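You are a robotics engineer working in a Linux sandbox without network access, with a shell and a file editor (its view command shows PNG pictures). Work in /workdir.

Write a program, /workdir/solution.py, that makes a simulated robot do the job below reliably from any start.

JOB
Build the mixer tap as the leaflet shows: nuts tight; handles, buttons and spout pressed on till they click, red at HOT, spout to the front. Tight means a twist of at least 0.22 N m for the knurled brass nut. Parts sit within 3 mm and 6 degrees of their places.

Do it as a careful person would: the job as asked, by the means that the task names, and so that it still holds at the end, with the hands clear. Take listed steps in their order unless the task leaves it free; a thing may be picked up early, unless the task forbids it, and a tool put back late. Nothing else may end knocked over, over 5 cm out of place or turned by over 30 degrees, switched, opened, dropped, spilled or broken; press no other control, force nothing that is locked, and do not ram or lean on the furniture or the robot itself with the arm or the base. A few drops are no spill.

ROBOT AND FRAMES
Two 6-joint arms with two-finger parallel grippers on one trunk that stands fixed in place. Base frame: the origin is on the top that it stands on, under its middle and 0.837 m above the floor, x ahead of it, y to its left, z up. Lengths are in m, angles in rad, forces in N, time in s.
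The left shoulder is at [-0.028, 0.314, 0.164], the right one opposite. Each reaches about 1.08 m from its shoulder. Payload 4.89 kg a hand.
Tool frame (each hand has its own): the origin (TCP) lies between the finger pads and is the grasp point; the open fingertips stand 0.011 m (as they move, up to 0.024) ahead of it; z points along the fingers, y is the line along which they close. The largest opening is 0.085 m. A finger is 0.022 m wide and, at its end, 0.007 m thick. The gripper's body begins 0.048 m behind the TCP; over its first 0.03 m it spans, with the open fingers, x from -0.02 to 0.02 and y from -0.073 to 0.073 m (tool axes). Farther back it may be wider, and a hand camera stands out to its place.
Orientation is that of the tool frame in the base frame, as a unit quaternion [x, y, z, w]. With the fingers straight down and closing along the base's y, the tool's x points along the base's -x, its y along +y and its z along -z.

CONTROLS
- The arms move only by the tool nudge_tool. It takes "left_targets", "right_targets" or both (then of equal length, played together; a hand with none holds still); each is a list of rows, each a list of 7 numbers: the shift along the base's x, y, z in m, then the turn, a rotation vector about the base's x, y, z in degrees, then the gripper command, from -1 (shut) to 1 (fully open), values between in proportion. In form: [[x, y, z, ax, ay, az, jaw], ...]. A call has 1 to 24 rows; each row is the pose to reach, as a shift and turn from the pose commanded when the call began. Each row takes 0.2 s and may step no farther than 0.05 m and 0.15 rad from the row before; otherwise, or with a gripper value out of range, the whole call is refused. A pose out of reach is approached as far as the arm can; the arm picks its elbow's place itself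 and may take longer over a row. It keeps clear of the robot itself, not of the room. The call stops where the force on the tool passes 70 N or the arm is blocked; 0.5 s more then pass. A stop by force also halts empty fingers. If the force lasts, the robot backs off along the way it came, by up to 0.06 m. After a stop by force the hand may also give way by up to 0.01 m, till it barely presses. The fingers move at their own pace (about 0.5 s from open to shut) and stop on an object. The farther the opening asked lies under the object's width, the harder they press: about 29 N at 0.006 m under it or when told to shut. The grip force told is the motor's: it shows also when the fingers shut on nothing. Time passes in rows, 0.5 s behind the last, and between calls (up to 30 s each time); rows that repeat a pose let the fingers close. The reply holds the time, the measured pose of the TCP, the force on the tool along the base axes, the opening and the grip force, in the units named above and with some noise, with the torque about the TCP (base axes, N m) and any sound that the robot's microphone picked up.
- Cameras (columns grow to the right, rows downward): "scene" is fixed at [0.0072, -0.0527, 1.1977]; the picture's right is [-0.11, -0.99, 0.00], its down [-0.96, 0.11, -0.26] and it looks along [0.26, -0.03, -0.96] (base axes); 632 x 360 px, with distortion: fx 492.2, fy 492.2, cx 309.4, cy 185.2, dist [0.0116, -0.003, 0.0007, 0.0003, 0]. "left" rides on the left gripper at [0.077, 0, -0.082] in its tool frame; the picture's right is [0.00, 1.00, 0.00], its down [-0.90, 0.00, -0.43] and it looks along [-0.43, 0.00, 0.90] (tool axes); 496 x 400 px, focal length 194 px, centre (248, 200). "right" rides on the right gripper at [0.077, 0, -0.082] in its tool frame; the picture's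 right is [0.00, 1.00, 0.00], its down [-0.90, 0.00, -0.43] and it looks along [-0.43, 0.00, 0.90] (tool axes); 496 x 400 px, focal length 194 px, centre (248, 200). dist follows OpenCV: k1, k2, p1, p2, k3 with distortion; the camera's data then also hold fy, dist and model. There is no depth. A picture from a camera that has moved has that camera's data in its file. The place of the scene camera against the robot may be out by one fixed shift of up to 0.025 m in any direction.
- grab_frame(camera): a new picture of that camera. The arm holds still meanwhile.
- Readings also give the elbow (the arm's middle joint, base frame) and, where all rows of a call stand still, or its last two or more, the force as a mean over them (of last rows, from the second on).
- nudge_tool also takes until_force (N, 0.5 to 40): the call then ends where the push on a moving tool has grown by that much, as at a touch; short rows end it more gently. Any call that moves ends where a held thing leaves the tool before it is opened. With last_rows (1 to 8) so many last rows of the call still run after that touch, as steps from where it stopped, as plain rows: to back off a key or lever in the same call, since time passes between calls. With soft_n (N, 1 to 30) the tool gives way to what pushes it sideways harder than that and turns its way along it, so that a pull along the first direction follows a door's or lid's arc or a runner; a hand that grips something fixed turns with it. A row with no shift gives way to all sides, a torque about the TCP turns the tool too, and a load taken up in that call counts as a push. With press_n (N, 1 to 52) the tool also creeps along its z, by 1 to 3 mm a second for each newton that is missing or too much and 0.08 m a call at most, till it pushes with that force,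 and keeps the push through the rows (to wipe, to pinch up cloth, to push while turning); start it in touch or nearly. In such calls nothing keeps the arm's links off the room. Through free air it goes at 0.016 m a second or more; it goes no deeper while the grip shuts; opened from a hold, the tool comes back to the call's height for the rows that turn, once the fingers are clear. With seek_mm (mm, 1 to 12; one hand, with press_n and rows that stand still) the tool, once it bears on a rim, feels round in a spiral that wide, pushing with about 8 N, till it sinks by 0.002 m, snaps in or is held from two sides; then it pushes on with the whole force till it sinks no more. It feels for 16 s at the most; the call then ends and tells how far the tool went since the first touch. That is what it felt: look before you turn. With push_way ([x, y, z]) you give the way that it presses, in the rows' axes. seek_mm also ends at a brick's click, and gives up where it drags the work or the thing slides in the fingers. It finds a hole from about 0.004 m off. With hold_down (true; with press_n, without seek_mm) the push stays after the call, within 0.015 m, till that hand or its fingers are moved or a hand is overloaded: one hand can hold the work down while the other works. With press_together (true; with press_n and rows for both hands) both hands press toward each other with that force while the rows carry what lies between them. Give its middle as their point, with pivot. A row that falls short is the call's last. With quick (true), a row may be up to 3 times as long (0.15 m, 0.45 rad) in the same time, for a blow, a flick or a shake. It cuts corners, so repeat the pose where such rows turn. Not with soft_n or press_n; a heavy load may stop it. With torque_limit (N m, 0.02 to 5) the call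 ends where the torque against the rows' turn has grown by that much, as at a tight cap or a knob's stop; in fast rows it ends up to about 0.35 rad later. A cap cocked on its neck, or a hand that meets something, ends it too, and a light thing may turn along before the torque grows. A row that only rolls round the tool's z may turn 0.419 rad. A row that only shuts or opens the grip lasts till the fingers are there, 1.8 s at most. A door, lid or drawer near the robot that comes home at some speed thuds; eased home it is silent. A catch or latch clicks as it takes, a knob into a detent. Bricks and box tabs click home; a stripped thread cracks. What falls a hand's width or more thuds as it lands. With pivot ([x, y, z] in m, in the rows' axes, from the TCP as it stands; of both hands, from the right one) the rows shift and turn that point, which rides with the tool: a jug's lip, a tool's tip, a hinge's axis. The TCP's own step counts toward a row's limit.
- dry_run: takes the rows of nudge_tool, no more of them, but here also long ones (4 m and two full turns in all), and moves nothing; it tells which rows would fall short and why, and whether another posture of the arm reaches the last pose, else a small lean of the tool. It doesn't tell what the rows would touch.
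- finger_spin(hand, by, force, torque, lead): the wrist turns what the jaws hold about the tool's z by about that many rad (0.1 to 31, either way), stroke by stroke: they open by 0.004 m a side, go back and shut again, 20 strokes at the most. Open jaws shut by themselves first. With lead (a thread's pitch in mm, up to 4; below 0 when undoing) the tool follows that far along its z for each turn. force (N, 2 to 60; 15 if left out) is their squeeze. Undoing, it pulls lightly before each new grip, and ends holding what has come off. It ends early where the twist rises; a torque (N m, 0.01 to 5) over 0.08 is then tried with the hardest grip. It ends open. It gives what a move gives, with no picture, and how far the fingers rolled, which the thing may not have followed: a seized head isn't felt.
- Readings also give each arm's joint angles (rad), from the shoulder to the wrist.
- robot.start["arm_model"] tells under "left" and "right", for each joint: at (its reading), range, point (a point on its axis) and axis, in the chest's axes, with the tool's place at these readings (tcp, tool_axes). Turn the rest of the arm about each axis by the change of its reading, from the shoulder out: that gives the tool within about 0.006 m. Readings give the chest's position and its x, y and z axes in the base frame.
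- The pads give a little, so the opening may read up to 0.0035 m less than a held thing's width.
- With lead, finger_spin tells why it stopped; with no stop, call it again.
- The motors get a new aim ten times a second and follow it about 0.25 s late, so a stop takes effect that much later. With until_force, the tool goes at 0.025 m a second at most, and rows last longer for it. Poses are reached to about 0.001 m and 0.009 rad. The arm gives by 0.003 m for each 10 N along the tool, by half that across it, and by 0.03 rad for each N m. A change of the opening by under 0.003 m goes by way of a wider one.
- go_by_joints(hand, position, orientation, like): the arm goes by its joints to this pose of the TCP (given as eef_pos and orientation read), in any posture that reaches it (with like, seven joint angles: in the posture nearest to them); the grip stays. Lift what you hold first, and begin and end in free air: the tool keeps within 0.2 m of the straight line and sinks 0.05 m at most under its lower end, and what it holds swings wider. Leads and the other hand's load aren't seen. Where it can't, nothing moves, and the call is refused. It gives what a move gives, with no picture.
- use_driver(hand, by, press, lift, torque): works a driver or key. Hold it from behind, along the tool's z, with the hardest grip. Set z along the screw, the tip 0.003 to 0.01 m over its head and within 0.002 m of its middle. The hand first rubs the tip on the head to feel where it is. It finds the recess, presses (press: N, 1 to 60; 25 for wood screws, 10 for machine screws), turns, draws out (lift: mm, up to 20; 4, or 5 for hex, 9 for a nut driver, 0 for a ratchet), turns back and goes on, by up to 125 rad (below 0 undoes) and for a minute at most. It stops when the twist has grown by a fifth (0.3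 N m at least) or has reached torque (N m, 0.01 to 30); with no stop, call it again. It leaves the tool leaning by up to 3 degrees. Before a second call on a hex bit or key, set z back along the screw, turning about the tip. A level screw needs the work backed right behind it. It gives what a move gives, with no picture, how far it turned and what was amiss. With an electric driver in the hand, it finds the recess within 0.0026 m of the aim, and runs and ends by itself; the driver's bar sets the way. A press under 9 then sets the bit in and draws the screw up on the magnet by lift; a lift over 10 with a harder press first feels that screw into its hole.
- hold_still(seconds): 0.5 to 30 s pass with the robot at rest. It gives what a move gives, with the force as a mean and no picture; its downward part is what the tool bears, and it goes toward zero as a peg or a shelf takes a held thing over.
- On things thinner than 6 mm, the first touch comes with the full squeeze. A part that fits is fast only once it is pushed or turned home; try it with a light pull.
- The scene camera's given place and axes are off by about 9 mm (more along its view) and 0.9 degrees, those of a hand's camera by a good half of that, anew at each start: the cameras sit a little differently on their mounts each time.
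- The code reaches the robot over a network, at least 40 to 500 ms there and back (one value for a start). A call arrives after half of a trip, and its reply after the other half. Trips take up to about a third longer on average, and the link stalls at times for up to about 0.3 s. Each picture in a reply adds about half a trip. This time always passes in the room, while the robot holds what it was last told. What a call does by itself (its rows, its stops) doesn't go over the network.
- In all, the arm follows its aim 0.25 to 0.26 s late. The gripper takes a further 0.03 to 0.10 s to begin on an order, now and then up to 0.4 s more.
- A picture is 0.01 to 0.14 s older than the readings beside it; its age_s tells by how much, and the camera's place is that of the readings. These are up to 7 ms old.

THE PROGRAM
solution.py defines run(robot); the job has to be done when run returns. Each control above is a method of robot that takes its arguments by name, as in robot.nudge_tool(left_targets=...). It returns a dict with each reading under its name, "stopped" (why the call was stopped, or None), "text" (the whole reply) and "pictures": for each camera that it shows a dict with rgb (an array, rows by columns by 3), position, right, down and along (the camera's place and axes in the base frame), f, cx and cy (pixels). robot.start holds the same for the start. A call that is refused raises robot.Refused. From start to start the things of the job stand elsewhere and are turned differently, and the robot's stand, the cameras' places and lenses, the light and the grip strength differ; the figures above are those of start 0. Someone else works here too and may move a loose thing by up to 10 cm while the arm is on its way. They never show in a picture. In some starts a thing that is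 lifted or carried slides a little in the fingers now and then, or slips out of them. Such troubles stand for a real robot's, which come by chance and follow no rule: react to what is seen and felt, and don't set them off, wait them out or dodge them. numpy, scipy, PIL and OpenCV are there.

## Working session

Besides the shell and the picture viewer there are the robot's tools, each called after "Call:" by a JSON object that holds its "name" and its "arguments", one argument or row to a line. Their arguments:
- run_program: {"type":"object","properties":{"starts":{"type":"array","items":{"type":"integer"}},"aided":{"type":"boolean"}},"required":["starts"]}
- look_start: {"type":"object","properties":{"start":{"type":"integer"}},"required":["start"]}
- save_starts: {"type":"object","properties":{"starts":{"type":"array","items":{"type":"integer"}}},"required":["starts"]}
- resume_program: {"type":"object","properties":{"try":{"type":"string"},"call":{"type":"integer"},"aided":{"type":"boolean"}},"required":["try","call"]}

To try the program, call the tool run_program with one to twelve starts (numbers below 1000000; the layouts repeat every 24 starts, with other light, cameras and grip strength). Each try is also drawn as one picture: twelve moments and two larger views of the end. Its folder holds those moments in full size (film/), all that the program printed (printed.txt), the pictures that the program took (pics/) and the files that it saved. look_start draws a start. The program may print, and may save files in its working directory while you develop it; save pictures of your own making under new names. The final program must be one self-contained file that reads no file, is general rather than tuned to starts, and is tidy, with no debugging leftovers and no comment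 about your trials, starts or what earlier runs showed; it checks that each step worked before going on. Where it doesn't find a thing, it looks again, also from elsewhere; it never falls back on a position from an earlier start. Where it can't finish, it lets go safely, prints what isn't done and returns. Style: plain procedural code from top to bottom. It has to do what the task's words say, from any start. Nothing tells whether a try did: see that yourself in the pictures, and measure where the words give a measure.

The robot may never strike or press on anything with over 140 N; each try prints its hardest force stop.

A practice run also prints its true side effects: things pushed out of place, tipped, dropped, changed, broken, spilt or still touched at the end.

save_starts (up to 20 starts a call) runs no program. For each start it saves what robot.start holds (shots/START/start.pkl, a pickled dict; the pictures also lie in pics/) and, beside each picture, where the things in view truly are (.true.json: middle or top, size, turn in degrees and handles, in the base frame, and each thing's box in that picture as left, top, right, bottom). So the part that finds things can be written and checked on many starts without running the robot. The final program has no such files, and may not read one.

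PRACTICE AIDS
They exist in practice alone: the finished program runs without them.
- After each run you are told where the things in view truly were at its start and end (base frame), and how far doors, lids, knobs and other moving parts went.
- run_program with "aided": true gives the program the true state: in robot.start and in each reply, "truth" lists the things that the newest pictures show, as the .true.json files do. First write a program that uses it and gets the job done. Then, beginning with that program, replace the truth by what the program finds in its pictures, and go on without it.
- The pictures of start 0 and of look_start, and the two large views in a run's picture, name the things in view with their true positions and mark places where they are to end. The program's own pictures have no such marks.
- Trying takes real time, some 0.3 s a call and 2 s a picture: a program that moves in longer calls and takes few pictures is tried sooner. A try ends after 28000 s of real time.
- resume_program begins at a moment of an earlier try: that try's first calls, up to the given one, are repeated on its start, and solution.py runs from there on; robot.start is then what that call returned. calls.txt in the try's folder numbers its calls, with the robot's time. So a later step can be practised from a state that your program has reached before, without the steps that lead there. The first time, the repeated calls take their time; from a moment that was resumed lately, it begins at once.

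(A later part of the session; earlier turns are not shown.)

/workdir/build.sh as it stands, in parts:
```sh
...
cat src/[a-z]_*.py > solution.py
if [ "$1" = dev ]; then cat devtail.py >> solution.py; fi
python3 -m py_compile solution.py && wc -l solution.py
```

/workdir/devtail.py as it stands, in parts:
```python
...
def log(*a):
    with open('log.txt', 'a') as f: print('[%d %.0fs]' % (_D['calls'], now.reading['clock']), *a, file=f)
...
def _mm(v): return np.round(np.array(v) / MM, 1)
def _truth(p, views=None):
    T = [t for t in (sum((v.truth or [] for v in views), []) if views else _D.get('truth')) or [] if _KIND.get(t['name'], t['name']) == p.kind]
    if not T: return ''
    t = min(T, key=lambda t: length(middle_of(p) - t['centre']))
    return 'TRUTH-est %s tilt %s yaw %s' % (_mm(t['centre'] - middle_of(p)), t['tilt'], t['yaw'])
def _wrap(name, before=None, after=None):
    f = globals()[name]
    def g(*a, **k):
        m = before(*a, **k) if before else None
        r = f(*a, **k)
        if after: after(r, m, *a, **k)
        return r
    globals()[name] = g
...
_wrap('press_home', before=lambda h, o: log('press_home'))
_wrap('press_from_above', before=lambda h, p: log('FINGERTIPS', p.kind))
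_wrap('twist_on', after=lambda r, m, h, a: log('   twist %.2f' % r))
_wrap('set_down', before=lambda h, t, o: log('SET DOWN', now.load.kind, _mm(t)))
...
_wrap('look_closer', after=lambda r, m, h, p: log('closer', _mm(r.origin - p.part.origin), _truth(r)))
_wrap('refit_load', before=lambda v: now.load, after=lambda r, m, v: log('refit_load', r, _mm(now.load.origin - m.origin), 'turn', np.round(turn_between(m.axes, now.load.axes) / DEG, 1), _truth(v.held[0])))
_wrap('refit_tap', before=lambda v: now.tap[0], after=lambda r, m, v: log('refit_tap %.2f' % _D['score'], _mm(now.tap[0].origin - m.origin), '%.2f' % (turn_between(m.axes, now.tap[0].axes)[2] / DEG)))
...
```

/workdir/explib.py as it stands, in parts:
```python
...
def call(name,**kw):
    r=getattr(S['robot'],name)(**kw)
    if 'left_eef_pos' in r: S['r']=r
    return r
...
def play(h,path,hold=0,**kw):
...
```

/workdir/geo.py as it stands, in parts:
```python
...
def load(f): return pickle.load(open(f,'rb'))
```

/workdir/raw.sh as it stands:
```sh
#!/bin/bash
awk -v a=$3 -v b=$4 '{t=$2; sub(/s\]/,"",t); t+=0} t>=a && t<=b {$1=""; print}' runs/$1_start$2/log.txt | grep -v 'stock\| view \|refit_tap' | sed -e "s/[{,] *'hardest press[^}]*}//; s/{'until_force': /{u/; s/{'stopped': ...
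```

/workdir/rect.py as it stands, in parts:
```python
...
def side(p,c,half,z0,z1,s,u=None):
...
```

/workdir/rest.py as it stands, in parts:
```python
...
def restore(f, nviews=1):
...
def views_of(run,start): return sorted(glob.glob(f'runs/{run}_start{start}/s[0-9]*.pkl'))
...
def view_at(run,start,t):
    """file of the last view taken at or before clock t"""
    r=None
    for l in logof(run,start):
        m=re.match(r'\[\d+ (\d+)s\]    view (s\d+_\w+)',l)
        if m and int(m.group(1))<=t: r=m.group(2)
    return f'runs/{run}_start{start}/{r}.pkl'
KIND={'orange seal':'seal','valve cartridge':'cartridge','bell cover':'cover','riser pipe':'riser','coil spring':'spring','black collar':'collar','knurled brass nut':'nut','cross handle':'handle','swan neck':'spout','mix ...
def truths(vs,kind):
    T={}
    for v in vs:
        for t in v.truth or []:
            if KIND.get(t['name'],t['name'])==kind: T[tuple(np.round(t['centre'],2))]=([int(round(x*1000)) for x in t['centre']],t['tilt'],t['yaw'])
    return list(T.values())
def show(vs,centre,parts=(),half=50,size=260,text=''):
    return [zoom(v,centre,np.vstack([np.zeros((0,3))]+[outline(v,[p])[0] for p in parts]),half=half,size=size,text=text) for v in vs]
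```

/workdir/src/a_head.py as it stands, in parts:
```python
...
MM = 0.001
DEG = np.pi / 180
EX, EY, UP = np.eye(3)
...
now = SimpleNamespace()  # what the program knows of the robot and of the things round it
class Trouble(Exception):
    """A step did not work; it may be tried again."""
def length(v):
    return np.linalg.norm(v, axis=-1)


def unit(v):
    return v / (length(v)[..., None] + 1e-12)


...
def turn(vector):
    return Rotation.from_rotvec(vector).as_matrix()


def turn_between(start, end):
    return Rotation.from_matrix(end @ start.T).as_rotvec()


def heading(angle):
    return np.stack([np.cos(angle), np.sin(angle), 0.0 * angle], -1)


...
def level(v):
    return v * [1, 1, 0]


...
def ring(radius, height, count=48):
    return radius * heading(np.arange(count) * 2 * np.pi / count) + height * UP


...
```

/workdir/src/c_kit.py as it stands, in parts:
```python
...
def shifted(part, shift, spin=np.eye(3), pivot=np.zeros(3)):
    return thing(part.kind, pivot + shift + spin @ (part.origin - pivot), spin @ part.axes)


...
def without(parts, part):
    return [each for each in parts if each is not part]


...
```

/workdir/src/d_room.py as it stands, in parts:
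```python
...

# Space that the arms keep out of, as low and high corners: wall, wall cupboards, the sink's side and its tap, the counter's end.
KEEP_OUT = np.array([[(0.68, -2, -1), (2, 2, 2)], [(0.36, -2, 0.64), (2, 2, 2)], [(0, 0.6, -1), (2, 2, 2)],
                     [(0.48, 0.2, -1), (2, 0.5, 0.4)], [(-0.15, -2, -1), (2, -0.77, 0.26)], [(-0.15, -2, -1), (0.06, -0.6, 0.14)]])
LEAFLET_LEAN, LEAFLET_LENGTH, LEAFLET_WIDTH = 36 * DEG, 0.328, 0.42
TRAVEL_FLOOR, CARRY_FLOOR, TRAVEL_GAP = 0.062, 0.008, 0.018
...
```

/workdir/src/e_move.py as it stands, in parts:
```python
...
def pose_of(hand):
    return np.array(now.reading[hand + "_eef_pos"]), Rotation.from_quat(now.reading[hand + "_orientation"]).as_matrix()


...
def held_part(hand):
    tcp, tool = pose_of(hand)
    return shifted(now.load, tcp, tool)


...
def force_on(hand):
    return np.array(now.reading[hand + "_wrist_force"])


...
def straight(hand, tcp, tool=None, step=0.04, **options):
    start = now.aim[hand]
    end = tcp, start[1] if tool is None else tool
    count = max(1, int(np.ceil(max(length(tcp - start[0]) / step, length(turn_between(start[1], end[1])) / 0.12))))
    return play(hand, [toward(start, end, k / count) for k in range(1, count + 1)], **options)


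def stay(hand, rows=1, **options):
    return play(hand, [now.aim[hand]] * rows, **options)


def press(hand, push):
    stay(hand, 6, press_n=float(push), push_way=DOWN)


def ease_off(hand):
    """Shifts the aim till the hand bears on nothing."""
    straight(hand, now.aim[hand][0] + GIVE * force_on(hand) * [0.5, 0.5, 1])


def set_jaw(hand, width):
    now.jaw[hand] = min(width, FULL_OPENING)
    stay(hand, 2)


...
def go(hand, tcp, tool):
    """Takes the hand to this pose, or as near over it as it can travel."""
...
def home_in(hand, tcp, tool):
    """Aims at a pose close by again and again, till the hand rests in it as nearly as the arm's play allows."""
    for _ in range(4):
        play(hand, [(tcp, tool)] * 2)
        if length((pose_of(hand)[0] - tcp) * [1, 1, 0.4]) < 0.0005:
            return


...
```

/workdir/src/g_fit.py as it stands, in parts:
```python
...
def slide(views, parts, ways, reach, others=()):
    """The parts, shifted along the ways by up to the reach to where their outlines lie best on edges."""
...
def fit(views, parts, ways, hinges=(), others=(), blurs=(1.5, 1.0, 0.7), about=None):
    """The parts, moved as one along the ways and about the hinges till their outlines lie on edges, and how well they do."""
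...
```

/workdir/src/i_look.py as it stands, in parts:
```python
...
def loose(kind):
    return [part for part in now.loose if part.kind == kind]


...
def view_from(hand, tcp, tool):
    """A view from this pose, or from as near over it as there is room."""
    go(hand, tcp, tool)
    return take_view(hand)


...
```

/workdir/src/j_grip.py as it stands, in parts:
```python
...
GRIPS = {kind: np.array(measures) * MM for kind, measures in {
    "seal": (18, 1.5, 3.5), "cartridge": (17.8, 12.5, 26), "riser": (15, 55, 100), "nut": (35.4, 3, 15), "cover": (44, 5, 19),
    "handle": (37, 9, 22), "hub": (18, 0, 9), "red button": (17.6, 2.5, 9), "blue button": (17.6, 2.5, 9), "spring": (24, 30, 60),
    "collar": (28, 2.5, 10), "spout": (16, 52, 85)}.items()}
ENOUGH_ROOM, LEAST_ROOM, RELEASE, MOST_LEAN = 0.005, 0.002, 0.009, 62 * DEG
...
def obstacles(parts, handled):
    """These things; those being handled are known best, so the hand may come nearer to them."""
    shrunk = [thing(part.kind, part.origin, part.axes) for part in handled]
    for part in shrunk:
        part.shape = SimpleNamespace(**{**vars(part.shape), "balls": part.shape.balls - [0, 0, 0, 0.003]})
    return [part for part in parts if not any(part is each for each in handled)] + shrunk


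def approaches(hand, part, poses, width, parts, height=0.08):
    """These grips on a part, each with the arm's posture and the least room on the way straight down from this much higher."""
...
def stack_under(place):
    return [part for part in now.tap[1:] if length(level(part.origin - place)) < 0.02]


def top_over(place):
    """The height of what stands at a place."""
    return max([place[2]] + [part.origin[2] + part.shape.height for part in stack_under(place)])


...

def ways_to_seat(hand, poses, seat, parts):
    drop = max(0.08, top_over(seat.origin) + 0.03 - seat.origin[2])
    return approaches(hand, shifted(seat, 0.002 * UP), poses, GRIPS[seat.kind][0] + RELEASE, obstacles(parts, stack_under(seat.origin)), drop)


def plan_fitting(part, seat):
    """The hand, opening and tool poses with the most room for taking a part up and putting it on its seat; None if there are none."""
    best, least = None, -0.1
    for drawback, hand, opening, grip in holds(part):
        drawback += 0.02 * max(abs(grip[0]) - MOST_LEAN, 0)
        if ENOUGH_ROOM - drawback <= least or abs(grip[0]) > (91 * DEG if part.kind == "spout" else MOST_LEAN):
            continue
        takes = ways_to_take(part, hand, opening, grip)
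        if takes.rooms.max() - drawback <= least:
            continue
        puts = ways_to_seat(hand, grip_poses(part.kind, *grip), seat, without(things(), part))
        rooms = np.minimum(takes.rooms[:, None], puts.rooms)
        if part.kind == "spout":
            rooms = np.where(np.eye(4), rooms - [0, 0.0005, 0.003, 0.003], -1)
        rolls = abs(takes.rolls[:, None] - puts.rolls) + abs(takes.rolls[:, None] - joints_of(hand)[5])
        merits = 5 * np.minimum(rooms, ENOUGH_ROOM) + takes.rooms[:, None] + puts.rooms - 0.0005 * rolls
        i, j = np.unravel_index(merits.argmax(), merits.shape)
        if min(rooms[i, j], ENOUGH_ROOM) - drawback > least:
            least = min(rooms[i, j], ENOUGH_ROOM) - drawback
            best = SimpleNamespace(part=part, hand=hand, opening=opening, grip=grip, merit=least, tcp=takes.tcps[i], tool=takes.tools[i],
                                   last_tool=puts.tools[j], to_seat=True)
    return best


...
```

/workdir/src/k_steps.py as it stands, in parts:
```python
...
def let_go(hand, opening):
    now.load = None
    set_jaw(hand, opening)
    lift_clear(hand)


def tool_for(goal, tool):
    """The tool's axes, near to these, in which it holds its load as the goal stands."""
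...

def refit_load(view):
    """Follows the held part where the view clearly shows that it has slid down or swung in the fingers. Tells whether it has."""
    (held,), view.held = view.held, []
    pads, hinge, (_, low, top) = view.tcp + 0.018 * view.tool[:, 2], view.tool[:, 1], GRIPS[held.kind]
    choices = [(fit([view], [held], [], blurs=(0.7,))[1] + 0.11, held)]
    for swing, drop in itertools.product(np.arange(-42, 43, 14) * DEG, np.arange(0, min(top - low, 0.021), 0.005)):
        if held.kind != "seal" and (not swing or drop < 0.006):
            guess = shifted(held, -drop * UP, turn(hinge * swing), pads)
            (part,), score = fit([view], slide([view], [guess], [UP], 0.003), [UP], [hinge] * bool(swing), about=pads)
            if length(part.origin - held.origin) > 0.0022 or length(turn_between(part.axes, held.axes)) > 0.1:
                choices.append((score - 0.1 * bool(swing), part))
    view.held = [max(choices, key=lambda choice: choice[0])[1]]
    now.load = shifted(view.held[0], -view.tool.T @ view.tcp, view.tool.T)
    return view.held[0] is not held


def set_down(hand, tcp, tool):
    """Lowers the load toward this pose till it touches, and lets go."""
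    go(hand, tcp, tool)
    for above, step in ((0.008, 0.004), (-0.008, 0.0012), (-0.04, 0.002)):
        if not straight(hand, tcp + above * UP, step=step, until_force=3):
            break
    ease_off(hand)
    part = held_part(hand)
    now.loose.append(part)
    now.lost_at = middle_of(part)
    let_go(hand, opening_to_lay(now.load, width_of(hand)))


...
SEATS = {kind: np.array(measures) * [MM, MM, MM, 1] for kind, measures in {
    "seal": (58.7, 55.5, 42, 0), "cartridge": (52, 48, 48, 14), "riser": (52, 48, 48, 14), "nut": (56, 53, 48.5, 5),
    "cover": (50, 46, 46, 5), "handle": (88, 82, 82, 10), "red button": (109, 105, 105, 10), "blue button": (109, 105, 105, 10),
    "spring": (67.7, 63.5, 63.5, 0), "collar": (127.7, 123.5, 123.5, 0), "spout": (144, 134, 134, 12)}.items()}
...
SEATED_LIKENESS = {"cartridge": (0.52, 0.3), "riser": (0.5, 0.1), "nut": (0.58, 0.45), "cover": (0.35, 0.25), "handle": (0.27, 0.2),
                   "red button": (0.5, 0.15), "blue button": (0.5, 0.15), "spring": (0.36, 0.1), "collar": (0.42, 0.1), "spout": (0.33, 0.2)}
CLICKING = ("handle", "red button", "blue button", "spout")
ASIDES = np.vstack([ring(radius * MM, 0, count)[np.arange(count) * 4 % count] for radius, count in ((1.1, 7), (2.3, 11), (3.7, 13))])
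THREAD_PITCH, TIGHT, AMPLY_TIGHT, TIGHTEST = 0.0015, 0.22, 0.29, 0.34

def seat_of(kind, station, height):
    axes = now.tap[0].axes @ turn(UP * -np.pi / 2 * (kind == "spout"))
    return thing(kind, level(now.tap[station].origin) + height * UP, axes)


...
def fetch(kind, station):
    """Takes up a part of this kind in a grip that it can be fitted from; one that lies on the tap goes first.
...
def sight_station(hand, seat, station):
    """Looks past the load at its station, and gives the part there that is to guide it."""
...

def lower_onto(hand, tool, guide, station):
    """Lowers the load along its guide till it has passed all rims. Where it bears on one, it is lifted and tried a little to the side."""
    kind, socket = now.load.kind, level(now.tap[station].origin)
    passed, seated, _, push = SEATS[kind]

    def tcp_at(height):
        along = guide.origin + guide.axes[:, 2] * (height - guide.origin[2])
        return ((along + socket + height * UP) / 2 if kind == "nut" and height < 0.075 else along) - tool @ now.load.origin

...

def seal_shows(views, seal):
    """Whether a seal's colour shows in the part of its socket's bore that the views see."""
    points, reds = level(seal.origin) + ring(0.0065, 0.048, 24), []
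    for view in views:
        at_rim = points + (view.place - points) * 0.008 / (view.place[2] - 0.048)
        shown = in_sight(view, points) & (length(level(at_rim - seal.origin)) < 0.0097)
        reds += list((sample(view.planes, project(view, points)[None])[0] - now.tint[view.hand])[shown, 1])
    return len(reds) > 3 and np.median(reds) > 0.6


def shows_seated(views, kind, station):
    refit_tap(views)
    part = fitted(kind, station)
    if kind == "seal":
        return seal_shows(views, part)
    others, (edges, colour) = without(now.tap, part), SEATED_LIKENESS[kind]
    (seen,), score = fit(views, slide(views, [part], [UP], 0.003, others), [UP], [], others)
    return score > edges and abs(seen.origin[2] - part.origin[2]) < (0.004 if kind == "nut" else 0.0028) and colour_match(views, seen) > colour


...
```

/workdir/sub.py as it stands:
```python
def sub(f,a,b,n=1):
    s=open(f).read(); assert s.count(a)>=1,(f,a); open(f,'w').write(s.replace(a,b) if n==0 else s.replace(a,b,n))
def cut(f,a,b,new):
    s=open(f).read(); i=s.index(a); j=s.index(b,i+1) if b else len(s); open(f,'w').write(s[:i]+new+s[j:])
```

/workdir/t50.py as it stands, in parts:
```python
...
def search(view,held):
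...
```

```bash
cd /workdir; cat > t72.py <<'E'
import glob,re,collections
R=collections.defaultdict(list)
for d in sorted(glob.glob('runs/03[78]_start*')):
    kind=None;n=0
    for l in open(d+'/log.txt'):
        m=re.search(r'===== ([a-z ]+) (\d)',l)
        if m: kind=m[1]+(m[2] if m[1]=='nut' and m[2]=='2' else '')
        if '] guide' in l: n=0
        if "'until_force': 3.5" in l: n+=1
        if 'seated foot' in l: R[kind].append(n)
        if 'does not go down' in l: R[kind].append(99)
for k,v in R.items(): print(k,len(v),sorted(collections.Counter(v).items()))
E
python3 t72.py; ./raw.sh 038 486 1030 1075 130 | cut -c1-130; ./raw.sh 038 486 2040 2350 200 | grep 'colour.*red button' | tr '\n' ' '; cat > t71.py <<'E'
from rest import *
ims=[]
for t in (1912,1950,1955,1962,1968,2045,2050,2098,2156,2182):
    f=view_at('038',486,t); v=restore(f)[0]; c=np.array(truths([v],'red button')[0][0])*MM
    ims+=show([v],c,half=22,size=220,text=f'{t} {np.arccos(unit(v.place-c)[2])/DEG:.0f}deg')
cv2.imwrite('v/a.png',np.vstack([np.hstack(ims[:5]),np.hstack(ims[5:])]))
E
python3 t71.py
```

```text
seal 72 [(1, 72)]
cartridge 47 [(1, 47)]
riser 28 [(1, 20), (2, 1), (3, 1), (99, 6)]
nut 44 [(2, 34), (3, 3), (4, 3), (5, 2), (6, 2)]
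nut2 23 [(4, 20), (7, 1), (99, 2)]
cover 40 [(2, 2), (3, 32), (4, 3), (7, 1), (12, 1), (16, 1)]
handle 73 [(1, 60), (2, 8), (3, 1), (4, 1), (5, 1), (7, 1), (16, 1)]
red button 14 [(1, 13), (3, 1)]
blue button 13 [(1, 13)]
spring 12 [(4, 4), (5, 2), (6, 1), (9, 3), (10, 1), (11, 1)]
collar 11 [(2, 9), (4, 2)]
spout 15 [(1, 12), (3, 1), (18, 1), (24, 1)]
1034s] R 22 [-426.4 -680. 331. ] F [-0.3 -0.4 -0.6] w 0.053
1042s] L 24 [235.4 -416.6 215.7] F [-0.3 0.1 -0.6] w 0.0584
1044s] L 4 [200.8 -464.3 112.8] F [0.4 0.2 -0.6] w 0.0584
1045s] colour 0.88 score 0.57 cover
1045s] closer [0.1 0.2 0. ] TRUTH-est [-1.1 -0.1 -1. ] tilt 15 yaw 179.0
1047s] L 1 [199.6 -468.8 112.7] F [-0.1 0.2 0.7] w 0.0584
1052s] L 18 {u5} [199.1 -468.1 43.8] F [-0.2 0.7 0.9] w 0.0584
1053s] L 3 {u5} [199.5 -467.3 33.3] F [0.0 0.2 -1.0] w 0.0584
1054s] L 2 [198.8 -468.2 34.1] F [-0.7 1.3 -0.4] w 0.0584
1055s] L 2 [198.8 -468.2 34.1] F [0.0 0.2 0.1] w 0.0584
1057s] L 2 [199.2 -468.8 34. ] F [-0.8 -0.6 -0.2] w 0.0584
1058s] L 2 [200.2 -468.2 34. ] F [-0.7 0.0 0.0] w 0.0584
1060s] L 2 [200.1 -468.3 34.2] F [0.4 0.1 0.7] w 0.0441
1062s] L 5 [200.6 -469.4 56.2] F [-0.2 -0.2 -0.3] w 0.0441
1062s] load [7.2 0. 27.1] [-0.5746 0. -0.8184] w 44.1
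1062s] SET DOWN cover [354.5 -148.1 26.2]
1063s] L 1 [200.6 -469.3 62.9] F [0.1 0.1 -0.3] w 0.0441
1066s] L 18 [299.9 -361.1 74.3] F [-0.7 -0.2 0.0] w 0.0 {'stopped': 'stopped in row 9 (left hand): the held thing left the tool; t
1066s] TROUBLE a part slipped out of the fingers
1067s] L 2 [298.7 -361.9 74.4] F [0.5 -0.7 0.3] w 0.03
1068s] L 2 [296.4 -361. 113.1] F [-0.5 0.0 0.2] w 0.03
1068s] LOOK ROUND [299.9 -361.1 0. ]
1070s] L 4 [333.8 -335.7 149.3] F [-0.3 -0.4 0.0] w 0.03
2045s] colour 0.07 score 0.78 red button 2050s] colour 0.30 score 0.80 red button 2071s] colour 0.14 score 0.71 red button 2076s] colour 0.37 score 0.80 red button 2098s] colour 0.00 score 0.73 red button 2156s] colour 0.00 score 0.56 red button 
```

View /workdir/v/a.png

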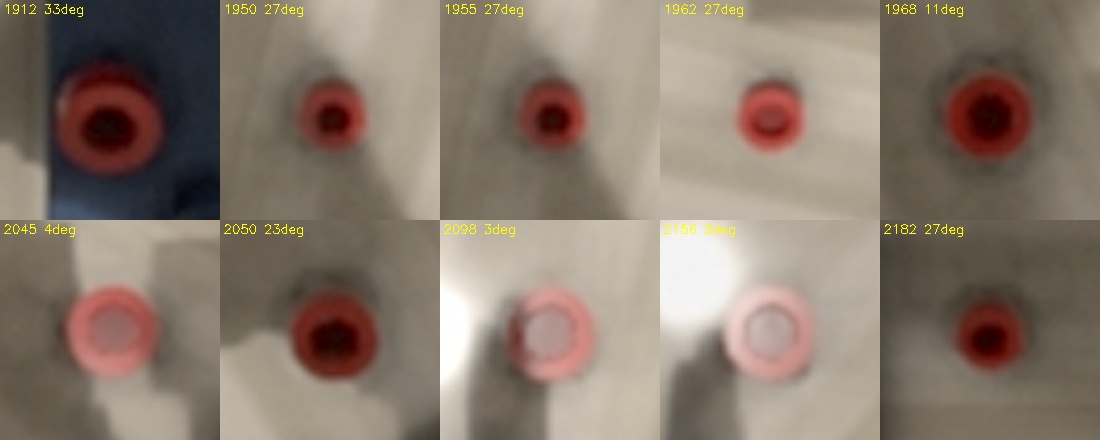

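```bash
cd /workdir
cat > t73.py <<'E'
from rest import *
for s in (481,486,489,497,485,490):
    ser={}
    for f in views_of('038',s):
        p=pickle.load(open(f,'rb')); t=int(p['read']['clock'])
        if p['ntap']<4: continue
        socks=[np.array(x[1]) for x in p['things'][2:5]]
        for q in p['truth'] or []:
            k=KIND.get(q['name'])
            if k=='plate': key=('plate',0)
            elif k in('cartridge','handle','nut'):
                d=[length(level(np.array(q['centre'])-c)) for c in socks]
                if min(d)>0.004 or np.argmin(d)==1: continue
                key=(k,int(np.argmin(d))+1)
            else: continue
            val=(*[int(round(x*1000)) for x in q['centre']],q['tilt'],int(q['yaw']))
            L=ser.setdefault(key,[])
            if not L or L[-1][0]!=val: L.append((val,t))
    print('##',s)
    for key in sorted(ser,key=lambda k:(k[1],k[0])):
        if key[0]!='nut': print(key,' '.join(f"{','.join(map(str,v))}@{t}" for v,t in ser[key])[:420])
E
python3 t73.py
```

```text
## 481
('plate', 0) 341,-46,29,0,-104@120 340,-46,29,0,-105@669 341,-46,29,0,-105@913 340,-46,29,0,-105@1052 341,-46,29,0,-105@1118
('cartridge', 1) 360,27,76,0,116@283 361,27,76,0,116@505 361,27,76,0,115@669
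('handle', 1) 360,27,97,0,-15@1118
('cartridge', 3) 322,-120,75,0,28@318 323,-120,75,0,28@505 322,-120,75,0,28@669
('handle', 3) 321,-120,96,0,-104@1637
## 486
('plate', 0) 224,-8,28,0,112@131 224,-7,28,0,112@809 223,-7,28,0,112@926 224,-7,28,0,112@1555 223,-7,28,0,112@1568
('cartridge', 1) 252,-79,74,0,-58@286 253,-79,74,0,-58@421 253,-78,74,0,-58@675
('handle', 1) 252,-78,95,0,-68@1281 253,-78,95,0,-68@1555 252,-78,96,0,-68@1669
('cartridge', 3) 195,63,74,0,119@327 195,63,74,0,120@582
('handle', 3) 195,63,96,0,22@1938
## 489
('plate', 0) 315,0,28,0,-4@136 314,0,28,0,-4@607 314,1,28,0,-4@819
('cartridge', 1) 240,5,74,0,113@343 239,5,74,0,113@498 239,6,74,0,112@607 239,6,74,0,113@819 239,6,74,0,112@1176
('handle', 1) 238,6,96,0,-94@1176
('cartridge', 3) 390,-4,74,0,12@386 391,-4,74,0,12@714 390,-4,74,0,12@1176
('handle', 3) 390,-4,95,0,-4@1256 390,-4,96,0,-4@1503
## 497
('plate', 0) 396,-96,29,0,-101@132 395,-96,29,0,-102@745 395,-97,29,0,-102@988
('cartridge', 1) 411,-23,76,0,-115@289 411,-22,76,0,-114@456 411,-22,76,0,-115@636 411,-23,76,0,-115@988
('handle', 1) 410,-23,97,0,-12@1197
('cartridge', 3) 381,-172,75,0,41@334 380,-171,75,0,41@636 379,-171,75,0,40@745 379,-172,75,0,40@988 378,-172,75,0,40@1332 379,-172,75,0,40@1386 378,-172,75,0,40@1490 379,-172,75,0,40@1620 378,-172,75,0,40@1721
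('handle', 3) 379,-172,96,0,-12@1271 379,-172,96,0,-11@1620
## 485
('plate', 0) 337,-49,28,0,-89@118 337,-48,28,0,-89@1042
('cartridge', 1) 336,28,74,0,75@246 335,28,74,0,75@1146
('handle', 1) 336,28,96,0,90@1297
('cartridge', 3) 339,-125,74,0,-41@389 338,-124,74,0,-41@571 338,-125,74,0,-41@618 338,-124,74,0,-41@996
('handle', 3) 338,-124,96,0,0@1391
## 490
('plate', 0) 329,29,28,0,-178@121 329,28,28,0,-178@862
('cartridge', 1) 406,32,74,0,-176@268 405,32,74,0,-175@412 405,31,74,0,-175@862
('handle', 1) 405,31,96,0,3@1113
('cartridge', 3) 253,25,74,0,50@320 253,26,74,0,50@582 253,25,74,0,50@674
('handle', 3) 253,25,96,0,2@1165
```

```bash
cd /workdir; cat > t74.py <<'E'
import re,sys
for s,st in ((481,1),(486,1),(489,3),(497,3)):
    L=open(f'runs/038_start{s}/log.txt').read().split('\n'); on=False; out=[]; cur=None
    for l in L:
        if '=====' in l: on=f'handle {st}' in l
        if not on: continue
        if '] guide' in l: cur=[]; out.append(cur); continue
        if 'FINGERT' in l or 'plan ' in l: cur=None
        m=re.search(r'(\d+)s\]    \. nudge \w+ (\d+) (.*?)\[([-\d. ]+)\] F \[(.*?)\] w (\S+)',l)
        if m and cur is not None:
            F=[float(x) for x in m[5].split(',')]; z=float(m[4].split()[2]); h=''.join(w[0].upper() for w in re.findall('snap|pop',l))
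            ft=re.search(r'foot \[(.*?)\]',l)
            if h or 'press' in m[3] or '3.5' in m[3] or float(m[6])>0.04 and z<120: cur.append(f"{'p' if 'press' in m[3] else 'u' if 'until' in m[3] else 'm'}{z:.1f}{'@'+','.join(ft[1].split()[:2]) if ft else ''}({F[0]:.0f},{F[1]:.0f},{F[2]:.0f}){h}")
    print(s)
    for c in out: print('  ',' '.join(c)[:330])
E
python3 t74.py
```

```text
481
   u127.4@-0.1,0.5(2,0,-2) p115.1@-0.4,1.2(-1,4,7)S p114.8@0.4,1.4(-2,3,14) m110.8(-0,-0,-1)P m110.9(-0,0,0)
   u113.7@-0.5,0.6(-2,3,-2)S p113.3@1.,0.9(-2,-0,13) m109.1(-0,-1,1)P m109.2(-0,-0,-1)
   u114.0@-0.4,0.6(-0,2,-3)S p113.6@0.2,0.6(-0,-1,13) m109.3(1,-0,-0)P m109.3(1,0,0)
   u117.4@0.,0.3(0,1,-1) p114.4@-0.2,0.9(-2,3,10)S p114.1@0.7,0.9(-2,1,13) m110.1(-0,-0,0)P m110.0(-0,-0,0)
   u128.9@0.3,0.5(-1,1,-1) p113.6@-0.2,1.(-2,3,6)S p113.4@0.3,0.9(-2,2,14) m109.5(-0,0,-1)P m109.6(0,1,-0)
   u114.7@0.1,0.7(-0,1,3) p113.5@-0.1,0.7(-1,0,8)S p113.3@0.2,0.8(-1,-0,12) m109.9(1,0,-0)P m109.9(1,-0,-1)
   u113.8@-0.4,0.5(-1,2,-2)S p113.2@1.2,0.8(-0,0,13) m109.4(1,-0,-0) m109.4(-0,1,0)
486
   u133.1@0.5,-0.3(0,0,0) p120.2@0.8,-0.5(1,-1,0) p114.5@0.8,-0.3(1,2,14)S m109.8(1,-1,-0)P m110.0(-1,1,0)
   u114.9@-0.5,-0.5(0,1,-0) p114.0@-0.5,0.(-1,3,10)S p114.0@-0.5,0.1(-3,4,15) m109.6(-0,-0,0)P m109.6(0,1,-1)
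   u128.8@-0.2,0.2(0,-1,-1) p115.6@-0.4,0.1(-3,-3,1) p114.0@-1.,0.2(-4,0,14)S m110.8(1,-1,1)P m110.9(-0,-1,0)
   u113.9@-0.6,0.(0,-1,-3)S p113.8@-0.6,0.(-5,6,12) m110.1(-0,-1,0)P m110.2(-0,0,1)
   u114.8@-0.7,-0.1(-0,1,2) p113.8@-0.7,0.(-2,2,11)S p113.8@-0.7,0.(-2,2,13) m110.2(1,1,-0)P m110.3(1,-1,0)
   u115.2@0.2,-0.2(-1,2,0) p113.9@-0.4,0.2(-7,8,9)S p113.9@-0.4,0.2(-8,9,13) m109.5(1,1,-0)P m109.5(1,0,0)
   u119.7@0.4,-0.(-0,-0,-1) p113.2@-0.5,0.1(-4,0,10)S p113.2@-0.5,0.1(-5,0,12) m109.8(0,-0,0)P m109.9(0,-0,-0)
   u115.8@-0.1,-0.(-0,-0,0) p114.6@-0.4,-0.(-3,-0,9)S p114.6@-0.4,-0.(-4,-0,12) m111.0(0,0,-1)P m111.0(-0,1,-0)
489
   u114.4@-0.2,0.4(-2,2,-2)S p114.4@-0.3,0.6(-4,-0,12) m110.6(0,-0,-0)P m110.6(1,-0,-0)
   u114.9@0.1,0.4(0,0,1) p114.0@-0.1,0.1(-1,-2,8)S p114.0@-0.1,0.1(-3,-2,12) m110.4(-0,-0,0)P m110.6(-1,1,-1)
   u114.1@-0.1,0.3(-2,1,-2)S p114.1@-0.1,0.4(-7,-0,15) m109.9(-0,-0,0)P m109.9(0,0,-0)
   u131.8@0.2,0.2(1,1,-1) p115.5@-0.1,0.5(2,1,4) p114.9@0.1,0.3(-2,-2,13)S m110.7(0,0,-0)P m110.9(1,-0,0)
   u126.9@0.1,0.1(1,1,-0) p114.3@-0.1,0.2(-0,4,7)S p114.2@-0.2,0.1(-1,2,15) m110.2(-0,1,-1)P m110.3(-0,-0,0)
   u114.3@-0.,-0.1(2,-1,-5)S p114.3@-0.,-0.1(-5,-4,15) m110.5(0,0,-0) m110.6(0,1,0)
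497
   u115.4@0.1,-0.5(1,-0,2) p114.4@0.4,-0.4(-2,-1,12)S p114.3@0.4,-0.4(0,2,14) m110.9(1,0,-1)P m110.9(-1,0,0)
   u133.5@0.1,-0.4(-0,-0,1) p131.4@0.2,-0.4(-1,-2,0) u114.8@-0.1,-1.(3,-2,-3)S p114.7@0.,-1.1(-3,-6,14) m111.3(0,1,-1)P m111.4(0,0,-1)
   u133.6@0.1,-0.3(-0,-0,-0) p127.0@-0.4,-0.9(0,-3,0) u115.7@-0.2,-0.9(0,0,0) p114.4@0.1,-1.4(-3,-5,11)S p114.4@0.1,-1.4(-4,-5,13) m111.3(-0,-1,0)P m111.3(0,-0,-1)
   u132.7@0.1,-0.3(0,-0,0) p114.3@0.1,-0.7(1,-2,2)S p114.2@0.2,-0.8(-2,-8,13) m111.7(0,0,-0)P m111.7(-1,-0,-1)
   u132.4@-0.5,-0.2(0,-0,-1) p115.8@-0.5,-0.6(1,0,0) p113.5@-0.4,-1.(-2,-7,13)S m110.1(0,-0,-1)P m110.2(-0,1,-0)
   u134.2@0.2,0.7(0,0,1) p134.0@0.5,0.7(-1,-1,11) u133.9@0.5,0.9(0,-1,0) p133.7@0.8,0.8(-2,-1,11) u134.0@-1.3,0.2(-1,-0,0) p133.8@-1.1,0.2(-1,-2,10) u134.3@0.8,1.8(-1,-0,1) p134.1@1.3,1.9(0,-2,10) u133.9@0.8,-0.1(0,0,-0) p133.7@1.,-0.2(0,-2,11) u134.1@0.3,1.6(-1,0,-0) p134.0@0.6,1.6(-2,-1,8) u133.8@1.4,-0.6(-0,-0,-0) p133.7@1.9,-0.
```

```bash
cd /workdir; cat > t74.py <<'E'
import re,sys,glob
for d in sorted(glob.glob('runs/03[2-8]_start*')):
    try: L=open(d+'/log.txt').read().split('\n')
    except: continue
    st=None; R={}; snapped=False; top=0; t0=0
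    for l in L:
        m=re.search(r'(\d+)s\] ===== ([a-z ]+) (\d)',l)
        if m:
            new=m[2]+m[3]
            if new!=st and snapped: R.setdefault(st,[]).append(f'{top:.0f}OK'); snapped=False
            st=new
        m=re.search(r'(\d+)s\]    \. .* F \[(.*?)\] w (\S+)',l)
        if not m: continue
        F=float(m[2].split(',')[2])
        for w in re.findall('snap|pop',l):
            if w=='snap': snapped=True; top=0; t0=int(m[1])
            else: R.setdefault(st,[]).append(f'{top:.0f}'); snapped=False
        if snapped: top=max(top,F)
    o={k:' '.join(v) for k,v in R.items() if len(v)>1 or 'handle' in k or 'OK' not in v[0]}
    if o: print(d[5:],o)
E
python3 t74.py
```

```text
034_start2 {'handle1': '23OK', 'handle3': '7'}
035_start313 {'handle1': '9OK', 'handle3': '11OK'}
035_start318 {'handle1': '14 5', 'handle3': '6'}
035_start320 {'handle1': '7OK', 'handle3': '1OK'}
035_start322 {'handle1': '6OK', 'handle3': '15OK'}
035_start324 {'handle1': '6OK', 'handle3': '7 3', 'blue button3': '10 14'}
035_start325 {'handle1': '5 2', 'handle3': '10 0'}
035_start326 {'handle1': '7OK'}
035_start328 {'handle1': '8OK', 'handle3': '3OK'}
035_start329 {'handle1': '3OK'}
037_start336 {'handle1': '10OK', 'handle3': '8 15 18 10 19 18 8 12 19 2 10 16 19 13 17 18 9 16 18OK'}
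037_start338 {'handle1': '7OK'}
037_start339 {'handle1': '8 14 23 12 17 26 10 17 23 15 18 23 5 15 22 14 16 26 4 11OK', 'handle3': '7 15 22 12 17 24 0 8 16 20 14 17 24 2 9 14 20 13 18 25 3'}
037_start340 {'handle1': '9OK', 'handle3': '11 14 21OK'}
037_start347 {'handle1': '10 16 21 13 18 24 0 11 16 21 13 18 22 11 15 20OK', 'handle3': '9 16 22 10 18 25 0 8 17 19 12 19 23 2 9 15 21 14 17 24'}
037_start351 {'handle1': '9OK'}
037_start354 {'handle1': '10OK', 'handle3': '13OK'}
037_start356 {'handle1': '7OK', 'handle3': '9 18 19 13 20 22 10 16OK'}
037_start358 {'handle1': '11 16 20 11 17 20 3 9OK', 'handle3': '0 0 12OK', 'spout2': '12 19 19'}
038_start481 {'handle1': '14 12 1 13 12 13 12 13 13 14 14 12 12 4 13OK', 'handle3': '13OK'}
038_start485 {'handle1': '14OK', 'handle3': '15OK'}
038_start486 {'handle1': '14 13 0 15 13 14 13 12 13 13 13 2 13 12 1 12 13 12 12OK', 'handle3': '15OK'}
038_start489 {'handle1': '12OK', 'handle3': '12 14 12 13 15 13 3 13 12 15 16 0 15OK', 'spout2': '11'}
038_start490 {'handle1': '14OK', 'handle3': '13OK'}
038_start492 {'handle1': '14OK', 'handle3': '14OK'}
038_start493 {'handle1': '15OK', 'handle3': '13OK'}
038_start494 {'handle1': '16OK', 'handle3': '16OK', 'spout2': '13'}
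038_start496 {'handle1': '10OK', 'handle3': '10OK'}
038_start497 {'handle1': '11OK', 'handle3': '14 13 2 14 13 13 12 13 13 13 12 14OK'}
```

```bash
cd /workdir; cat sub.py; python3 - <<'E'
from sub import *
f='src/d_room.py'
cut(f,"# Space that the arms keep out of","LEAFLET_LEAN, LEAFLET_LENGTH","""# Space that the arms keep out of, as low and high corners: wall, wall cupboards, side wall, the sink's tap, the counter's end and its bottles.
KEEP_OUT = np.array([[(0.68, -2, -1), (2, 2, 2)], [(0.36, -2, 0.64), (2, 2, 2)], [(-2, 0.55, -1), (2, 2, 2)],
                     [(0.48, 0.2, -1), (2, 0.5, 0.4)], [(-0.15, -2, -1), (2, -0.77, 0.26)], [(-0.15, -2, -1), (0.135, -0.62, 0.26)]])
""")
f='src/k_steps.py'
sub(f,"""ASIDES = np.vstack([ring(radius * MM, 0, count)[np.arange(count) * 4 % count] for radius, count in ((1.1, 7), (2.3, 11), (3.7, 13))])
""","""ASIDES = [0.62 * MM * np.sqrt(k + 0.3) * heading(2.4 * k) for k in range(44)]  # a spiral that covers a disc evenly
""")
cut(f,"def lower_onto(","def seal_shows(",'''def topple_seal(hand, tcp, way):
    """Brushes the load's foot along this way across a socket's rim, to lay a seal flat that stands on edge in it."""
    start = tcp - 0.018 * way
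    for place, step in ((now.aim[hand][0] + 0.01 * UP, 0.005), (start + 0.007 * UP, 0.005)):
        straight(hand, place, step=step)
    if straight(hand, start, step=0.002, until_force=3):
        straight(hand, tcp + 0.002 * way, step=0.002, until_force=3)


def lower_onto(hand, tool, guide, station):
    """Lowers the load along its guide till it has passed all rims. Where it bears on one, it is lifted and tried a little to the side."""
    kind, socket = now.load.kind, level(now.tap[station].origin)
    (passed, seated, _, push), top = SEATS[kind], top_over(socket)

    def tcp_at(height):
        along = guide.origin + guide.axes[:, 2] * (height - guide.origin[2])
        return ((along + socket + height * UP) / 2 if kind == "nut" and height < 0.075 else along) - tool @ now.load.origin

    go(hand, tcp_at(top), tool)
    if not straight(hand, tcp_at(top + 0.012), tool, step=0.004, until_force=5):
        raise Trouble(f"something is in the way of the {kind}")
    if straight(hand, tcp_at(top + 0.003), tool, step=0.003, until_force=3.5):
        home_in(hand, tcp_at(top + 0.003), tool)
    lowest, centre, aside, asides = 1.0, np.zeros(3), np.zeros(3), list(ASIDES)
    for attempt in range(len(ASIDES) if kind == "spout" else 26):
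        touched = not straight(hand, tcp_at(seated - (0.005 if kind in CLICKING else 0.009)) + centre + aside, tool, step=0.0012, until_force=3.5)
        if not touched and not now.clicked:
            raise Trouble(f"the {kind} met no seat")
        if push and not now.clicked:
            press(hand, push)
        height, force = held_part(hand).origin[2], force_on(hand)
        if height < passed or now.clicked:
            return
        if height < lowest - 0.002:
            lowest, centre, aside, asides = height, centre + aside, np.zeros(3), list(ASIDES)
        if force[2] < 2 and length(level(force)) > 1.8:
            centre += 0.0006 * unit(level(force))
        elif force[2] > push / 2 or not push:
            if kind in ("cartridge", "riser") and height > top + 0.0015 and attempt < 5:
                topple_seal(hand, tcp_at(max(top + 0.0008, height - 0.003)), heading(now.chance.uniform(0, 2 * np.pi)))
            else:
                aside = asides.pop(0)
            lifted = level(now.aim[hand][0]) + tcp_at(height + 0.003) * UP
            play(hand, [(lifted, tool)] + [(tcp_at(height + 0.003) + centre + aside, tool)] * 2)
    raise Trouble(f"the {kind} does not go down to its seat")


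def press_home(hand, opening):
    """Presses the load on till it clicks, and lets go. Where it is heard to spring loose, it is gripped and pressed again."""
    now.load = None
    for attempt in range(40):
        for push in (14, 21):
            press(hand, push)
            if now.clicked:
                break
        tcp, went_on, now.jaw[hand] = pose_of(hand)[0], now.clicked, opening
        straight(hand, now.aim[hand][0] + 0.003 * UP, step=0.0011)
        stay(hand, 2)
        if now.clicked or attempt and not went_on or attempt == 39:
            return
        play(hand, [(tcp + 0.0005 * UP, now.aim[hand][1])] * 2)
        set_jaw(hand, 0)
        if attempt % 3 == 2:
            call("hold_still", seconds=12.0)


def back_off(tools):
    """The level shift that takes a slanting hand out from under the spout's neck."""
    return -0.024 * unit(level(tools[..., 2]))


def fit_part(kind, station):
    if not now.load:
        fetch(kind, station)
    hand, opening = now.busy, GRIPS[kind][0] + RELEASE
    guide = sight_station(hand, seat_of(kind, station, SEATS[kind][1]), station)
    seat, now.clicked = seat_of(kind, station, SEATS[kind][1 if kind == "nut" else 2]), False
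    tool = tool_for(seat, now.plan.last_tool)
    lower_onto(hand, tool, guide, station)
    if kind in CLICKING:
        press_home(hand, opening)
    else:
        ease_off(hand)
    now.loose.append(seat)
    if kind == "spout" and abs(tool[:, 1] @ seat.axes[:, 0]) > 0.5:
        straight(hand, now.aim[hand][0] + back_off(tool), step=0.005)
    let_go(hand, opening)
    if kind in CLICKING and not now.clicked:
        raise Trouble(f"the {kind} does not click on")
    now.loose, now.tap = without(now.loose, seat), now.tap + [seat]


''')
E
grep -n "spout" runs/03[78]_*/log.txt | grep " plan " | sed 's/.*start//; s/.log.txt:[0-9]*:/ /' | cut -c1-130
```

```text
def sub(f,a,b,n=1):
    s=open(f).read(); assert s.count(a)>=1,(f,a); open(f,'w').write(s.replace(a,b) if n==0 else s.replace(a,b,n))
def cut(f,a,b,new):
    s=open(f).read(); i=s.index(a); j=s.index(b,i+1) if b else len(s); open(f,'w').write(s[:i]+new+s[j:])
354 [898 1802s] plan spout right lean 0 [0. 0.] open 30 tilt 0 [ 442.9 -483.    10. ] world -0 -0 seat
354 [927 1848s] plan spout right lean 90 [3.5 0. ] open 30 tilt 97 [ 456.3 -438.9   24.8] world -7 -7 ('RELAY', array([ 269.9, -17
354 [958 1932s] plan spout left lean 75 [0. 0.] open 30 tilt 92 [ 204.7 -178.    13.8] world -17 75 seat
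356 [869 1814s] plan spout right lean 0 [0. 0.] open 30 tilt 0 [ 392.3 -433.3   10. ] world -0 -0 seat
358 [1201 2213s] plan spout right lean 0 [0. 0.] open 30 tilt 0 [ 442.5 -383.5   10. ] world -0 -0 seat
358 [1327 2404s] plan spout right lean 0 [0. 0.] open 30 tilt 2 [ 466.4 -493.8    6.9] world 1 -0 seat
481 [1140 2001s] plan spout right lean 0 [0. 0.] open 30 tilt 0 [ 392.7 -433.    10. ] world -0 -0 seat
485 [882 1552s] plan spout left lean 7 [0. 0.] open 30 tilt 0 [ 442.3 -383.7   10. ] world 7 7 seat
489 [876 1798s] plan spout right lean 0 [0. 0.] open 30 tilt 0 [ 442.4 -383.4   10. ] world -0 -0 seat
489 [907 1858s] plan spout left lean 60 [0. 3.] open 30 tilt 92 [ 443.5 -189.7   22.8] world -32 60 seat
489 [934 1950s] plan spout right lean 75 [0. 0.] open 30 tilt 95 [513.3 -97.9  13.8] world -20 75 seat
489 [1012 2145s] plan spout right lean 0 [0. 0.] open 30 tilt 0 [315.8  -0.3 134. ] world -0 -0 seat
489 [1098 2369s] plan spout left lean 60 [0. 0.] open 24 tilt 92 [ 162.  -101.8   12.8] world -32 60 seat
490 [797 1465s] plan spout left lean 7 [0. 0.] open 30 tilt 0 [ 442.4 -383.5   10. ] world 7 7 seat
492 [803 1754s] plan spout left lean 7 [0. 0.] open 30 tilt 0 [ 442.6 -383.8   10. ] world 7 7 seat
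493 [770 1660s] plan spout right lean 0 [0. 0.] open 30 tilt 0 [ 435.5 -400.4   10. ] world -0 -0 seat
494 [735 1371s] plan spout right lean 0 [0. 0.] open 30 tilt 0 [ 442.3 -483.1   10. ] world -0 -0 seat
494 [765 1433s] plan spout right lean 0 [0. 0.] open 30 tilt 0 [ 326.2 -119.5  134. ] world -0 -0 seat
494 [852 1631s] plan spout right lean 60 [0. 0.] open 30 tilt 92 [  99.2 -118.5   12.8] world -32 60 seat
494 [882 1725s] plan spout right lean 0 [0. 0.] open 30 tilt 0 [ 325.9 -120.8  134. ] world -0 -0 seat
494 [949 1862s] plan spout left lean 45 [0. 0.] open 30 tilt 92 [226.9 274.   12.8] world -47 45 seat
494 [997 1982s] plan spout left lean 45 [0. 0.] open 30 tilt 92 [232.4 277.7  12.7] world -47 45 seat
494 [1101 2154s] plan spout left lean 0 [ 0. 12.] open 30 tilt 0 [ 326.5 -120.1  134. ] world -0 -0 seat
494 [1189 2356s] plan spout right lean 60 [0. 0.] open 30 tilt 92 [ 261.9 -426.9   22.8] world -32 60 seat
494 [1190 2390s] plan spout right lean -75 [0. 0.] open 30 tilt 92 [ 261.9 -426.9   22.8] world 17 -75 seat
497 [949 1834s] plan spout right lean 0 [0. 0.] open 30 tilt 0 [ 442.7 -483.1   10. ] world -0 -0 seat
```

```bash
cd /workdir; python3 - <<'E'
from sub import *
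f='src/k_steps.py'
cut(f,"def back_off(","def fit_part(","")
sub(f,"""    if kind == "spout" and abs(tool[:, 1] @ seat.axes[:, 0]) > 0.5:
        straight(hand, now.aim[hand][0] + back_off(tool), step=0.005)
""","""    if kind == "spout":
        straight(hand, now.aim[hand][0] + seat.axes @ out_from_neck(seat.axes.T @ tool), step=0.005)
""")
sub(f,"tcp_at(seated - (0.005 if kind in CLICKING else 0.009))","tcp_at(seated - (0.007 if kind in CLICKING else 0.009))")
cut(f,"def refit_load(","def set_down(",'''def shifted_load(view):
    """How the load sits in the tool, if the view clearly shows that it has slid down or swung in the fingers; else None."""
    (held,), view.held = view.held, []
    pads, hinge, (_, low, top) = view.tcp + 0.018 * view.tool[:, 2], view.tool[:, 1], GRIPS[held.kind]
    choices = [(fit([view], [held], [], blurs=(0.7,))[1] + 0.11, None)]
    for swing, drop in itertools.product(np.arange(-42, 43, 14) * DEG, np.arange(0, min(top - low, 0.021), 0.005)):
        if held.kind != "seal" and (not swing or drop < 0.006):
            guess = shifted(held, -drop * UP, turn(hinge * swing), pads)
            (part,), score = fit([view], slide([view], [guess], [UP], 0.003), [UP], [hinge] * bool(swing), about=pads)
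            if part.origin[2] < held.origin[2] - 0.0022 or length(turn_between(part.axes, held.axes)) > 0.1:
                choices.append((score - 0.1 * bool(swing), shifted(part, -view.tool.T @ view.tcp, view.tool.T)))
    view.held = [held]
    return max(choices, key=lambda choice: choice[0])[1]


def refit_load(view):
    """Follows a shift of the load that this view shows, and a second one against another background too. Tells whether there is one."""
    first = shifted_load(view)
    second = first and shifted_load(view_from(view.hand, view.tcp + 0.02 * (UP - np.sign(view.tool[0, 1]) * view.tool[:, 1]), view.tool))
    agreed = bool(second) and length(first.origin - second.origin) < 0.007
    if agreed:
        now.load = second
    return agreed


''')
f='src/j_grip.py'
cut(f,"def ways_to_seat(","def plan_fitting(",'''def out_from_neck(tools):
    """In the spout's frame, the level shift that takes a finger out from under its neck; none where the neck runs between the fingers."""
    return -0.028 * unit(level(tools[..., 2])) * (abs(tools[..., 0, 1:2]) > 0.5)


def ways_to_seat(hand, poses, seat, parts):
    drop, parts = max(0.08, top_over(seat.origin) + 0.03 - seat.origin[2]), obstacles(parts, stack_under(seat.origin))
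    ways = [approaches(hand, shifted(seat, 0.002 * UP), (poses[0] + shift, poses[1]), GRIPS[seat.kind][0] + RELEASE, parts, drop)
            for shift in [0] + [out_from_neck(poses[1])] * (seat.kind == "spout")]
    ways[0].rooms = np.minimum(ways[0].rooms, ways[-1].rooms)
    return ways[0]


''')
f='src/k_steps.py'
sub(f,"""abs(seen.origin[2] - part.origin[2]) < (0.004 if kind == "nut" else 0.0028) and colour""","""abs(seen.origin[2] - part.origin[2]) < leeway and colour""")
sub(f,"""    others, (edges, colour) = without(now.tap, part), SEATED_LIKENESS[kind]
""","""    others, (edges, colour), leeway = without(now.tap, part), SEATED_LIKENESS[kind], {"nut": 0.004, "spring": 0.012}.get(kind, 0.0028)
""")
f='devtail.py'
sub(f,"_wrap('press_from_above', before=lambda h, p: log('FINGERTIPS', p.kind))\n","_wrap('topple_seal', before=lambda h, t, w: log('TOPPLE', w))\n_wrap('shifted_load', after=lambda r, m, v: r and log('SHIFTED', _mm(r.origin - now.load.origin), np.round(turn_between(now.load.axes, r.axes) / DEG, 1)))\n")
sub(f,"_truth(v.held[0])))","_truth(held_part(v.hand))))")
E
grep -h "shows_seated" runs/03[78]_*/log.txt | awk '{print $4,$5,($6=="button"?$7:$6)}' | sort | uniq -c | grep False; grep "shows_seated False" runs/038_*/log.txt | sed 's/.*start//' | cut -c1-120; grep -h -B3 "not where it was" runs/038_*/log.txt | grep -v nudge | grep -v view | cut -c1-100
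```

```text
      1 False cartridge 1
      3 False cover 1
      8 False nut 1
      1 False seal 1
      2 False spout 1
      4 False spring 1
      2 False spring 4
481/log.txt:[133 222s] shows_seated False seal 1 score 0.67 dz -42.0 col 0.44
481/log.txt:[487 914s] shows_seated False cover 1 score 0.52 dz 2.9 col 0.91
485/log.txt:[912 1596s] shows_seated False spout 1 score 0.67 dz -6.7 col 0.59
490/log.txt:[294 508s] shows_seated False nut 1 score 0.73 dz -4.2 col 0.76
490/log.txt:[455 862s] shows_seated False nut 1 score 0.68 dz -4.5 col 0.64
490/log.txt:[496 933s] shows_seated False cover 1 score 0.53 dz 2.8 col 0.82
490/log.txt:[722 1338s] shows_seated False spring 1 score 0.59 dz -5.5 col 0.81
492/log.txt:[432 991s] shows_seated False nut 1 score 0.65 dz 24.0 col 0.64
492/log.txt:[828 1802s] shows_seated False spout 1 score 0.72 dz -4.6 col 0.59
496/log.txt:[838 1808s] shows_seated False spring 1 score 0.48 dz -9.1 col 0.81
496/log.txt:[852 1838s] shows_seated False spring 4 score 0.55 dz -5.9 col 0.81
497/log.txt:[493 1049s] shows_seated False cover 1 score 0.58 dz 3.5 col 0.87
[1059 2098s]   colour 0.00 score 0.73 red button
[1059 2098s] TROUBLE the red button is not where it was
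--
[1077 2156s]   colour 0.00 score 0.56 red button
[1077 2156s] TROUBLE the red button is not where it was
--
[1165 2349s] TROUBLE the red button is not where it was
--
[1012 2145s] plan spout right lean 0 [0. 0.] open 30 tilt 0 [315.8  -0.3 134. ] world -0 -0 seat
[1015 2152s] TROUBLE the spout is not where it was
--
[510 958s] plan cover right lean 0 [0. 0.] open 58 tilt 0 [ 505.8 -224.1    0. ] world -0 -0 seat
[513 963s] TROUBLE the cover is not where it was
--
[765 1433s] plan spout right lean 0 [0. 0.] open 30 tilt 0 [ 326.2 -119.5  134. ] world -0 -0 seat
[768 1437s] TROUBLE the spout is not where it was
--
[882 1725s] plan spout right lean 0 [0. 0.] open 30 tilt 0 [ 325.9 -120.8  134. ] world -0 -0 seat
[885 1731s] TROUBLE the spout is not where it was
--
[1101 2154s] plan spout left lean 0 [ 0. 12.] open 30 tilt 0 [ 326.5 -120.1  134. ] world -0 -0 seat
[1104 2160s] TROUBLE the spout is not where it was
--
[856 1875s] TROUBLE the spring is not where it was
```

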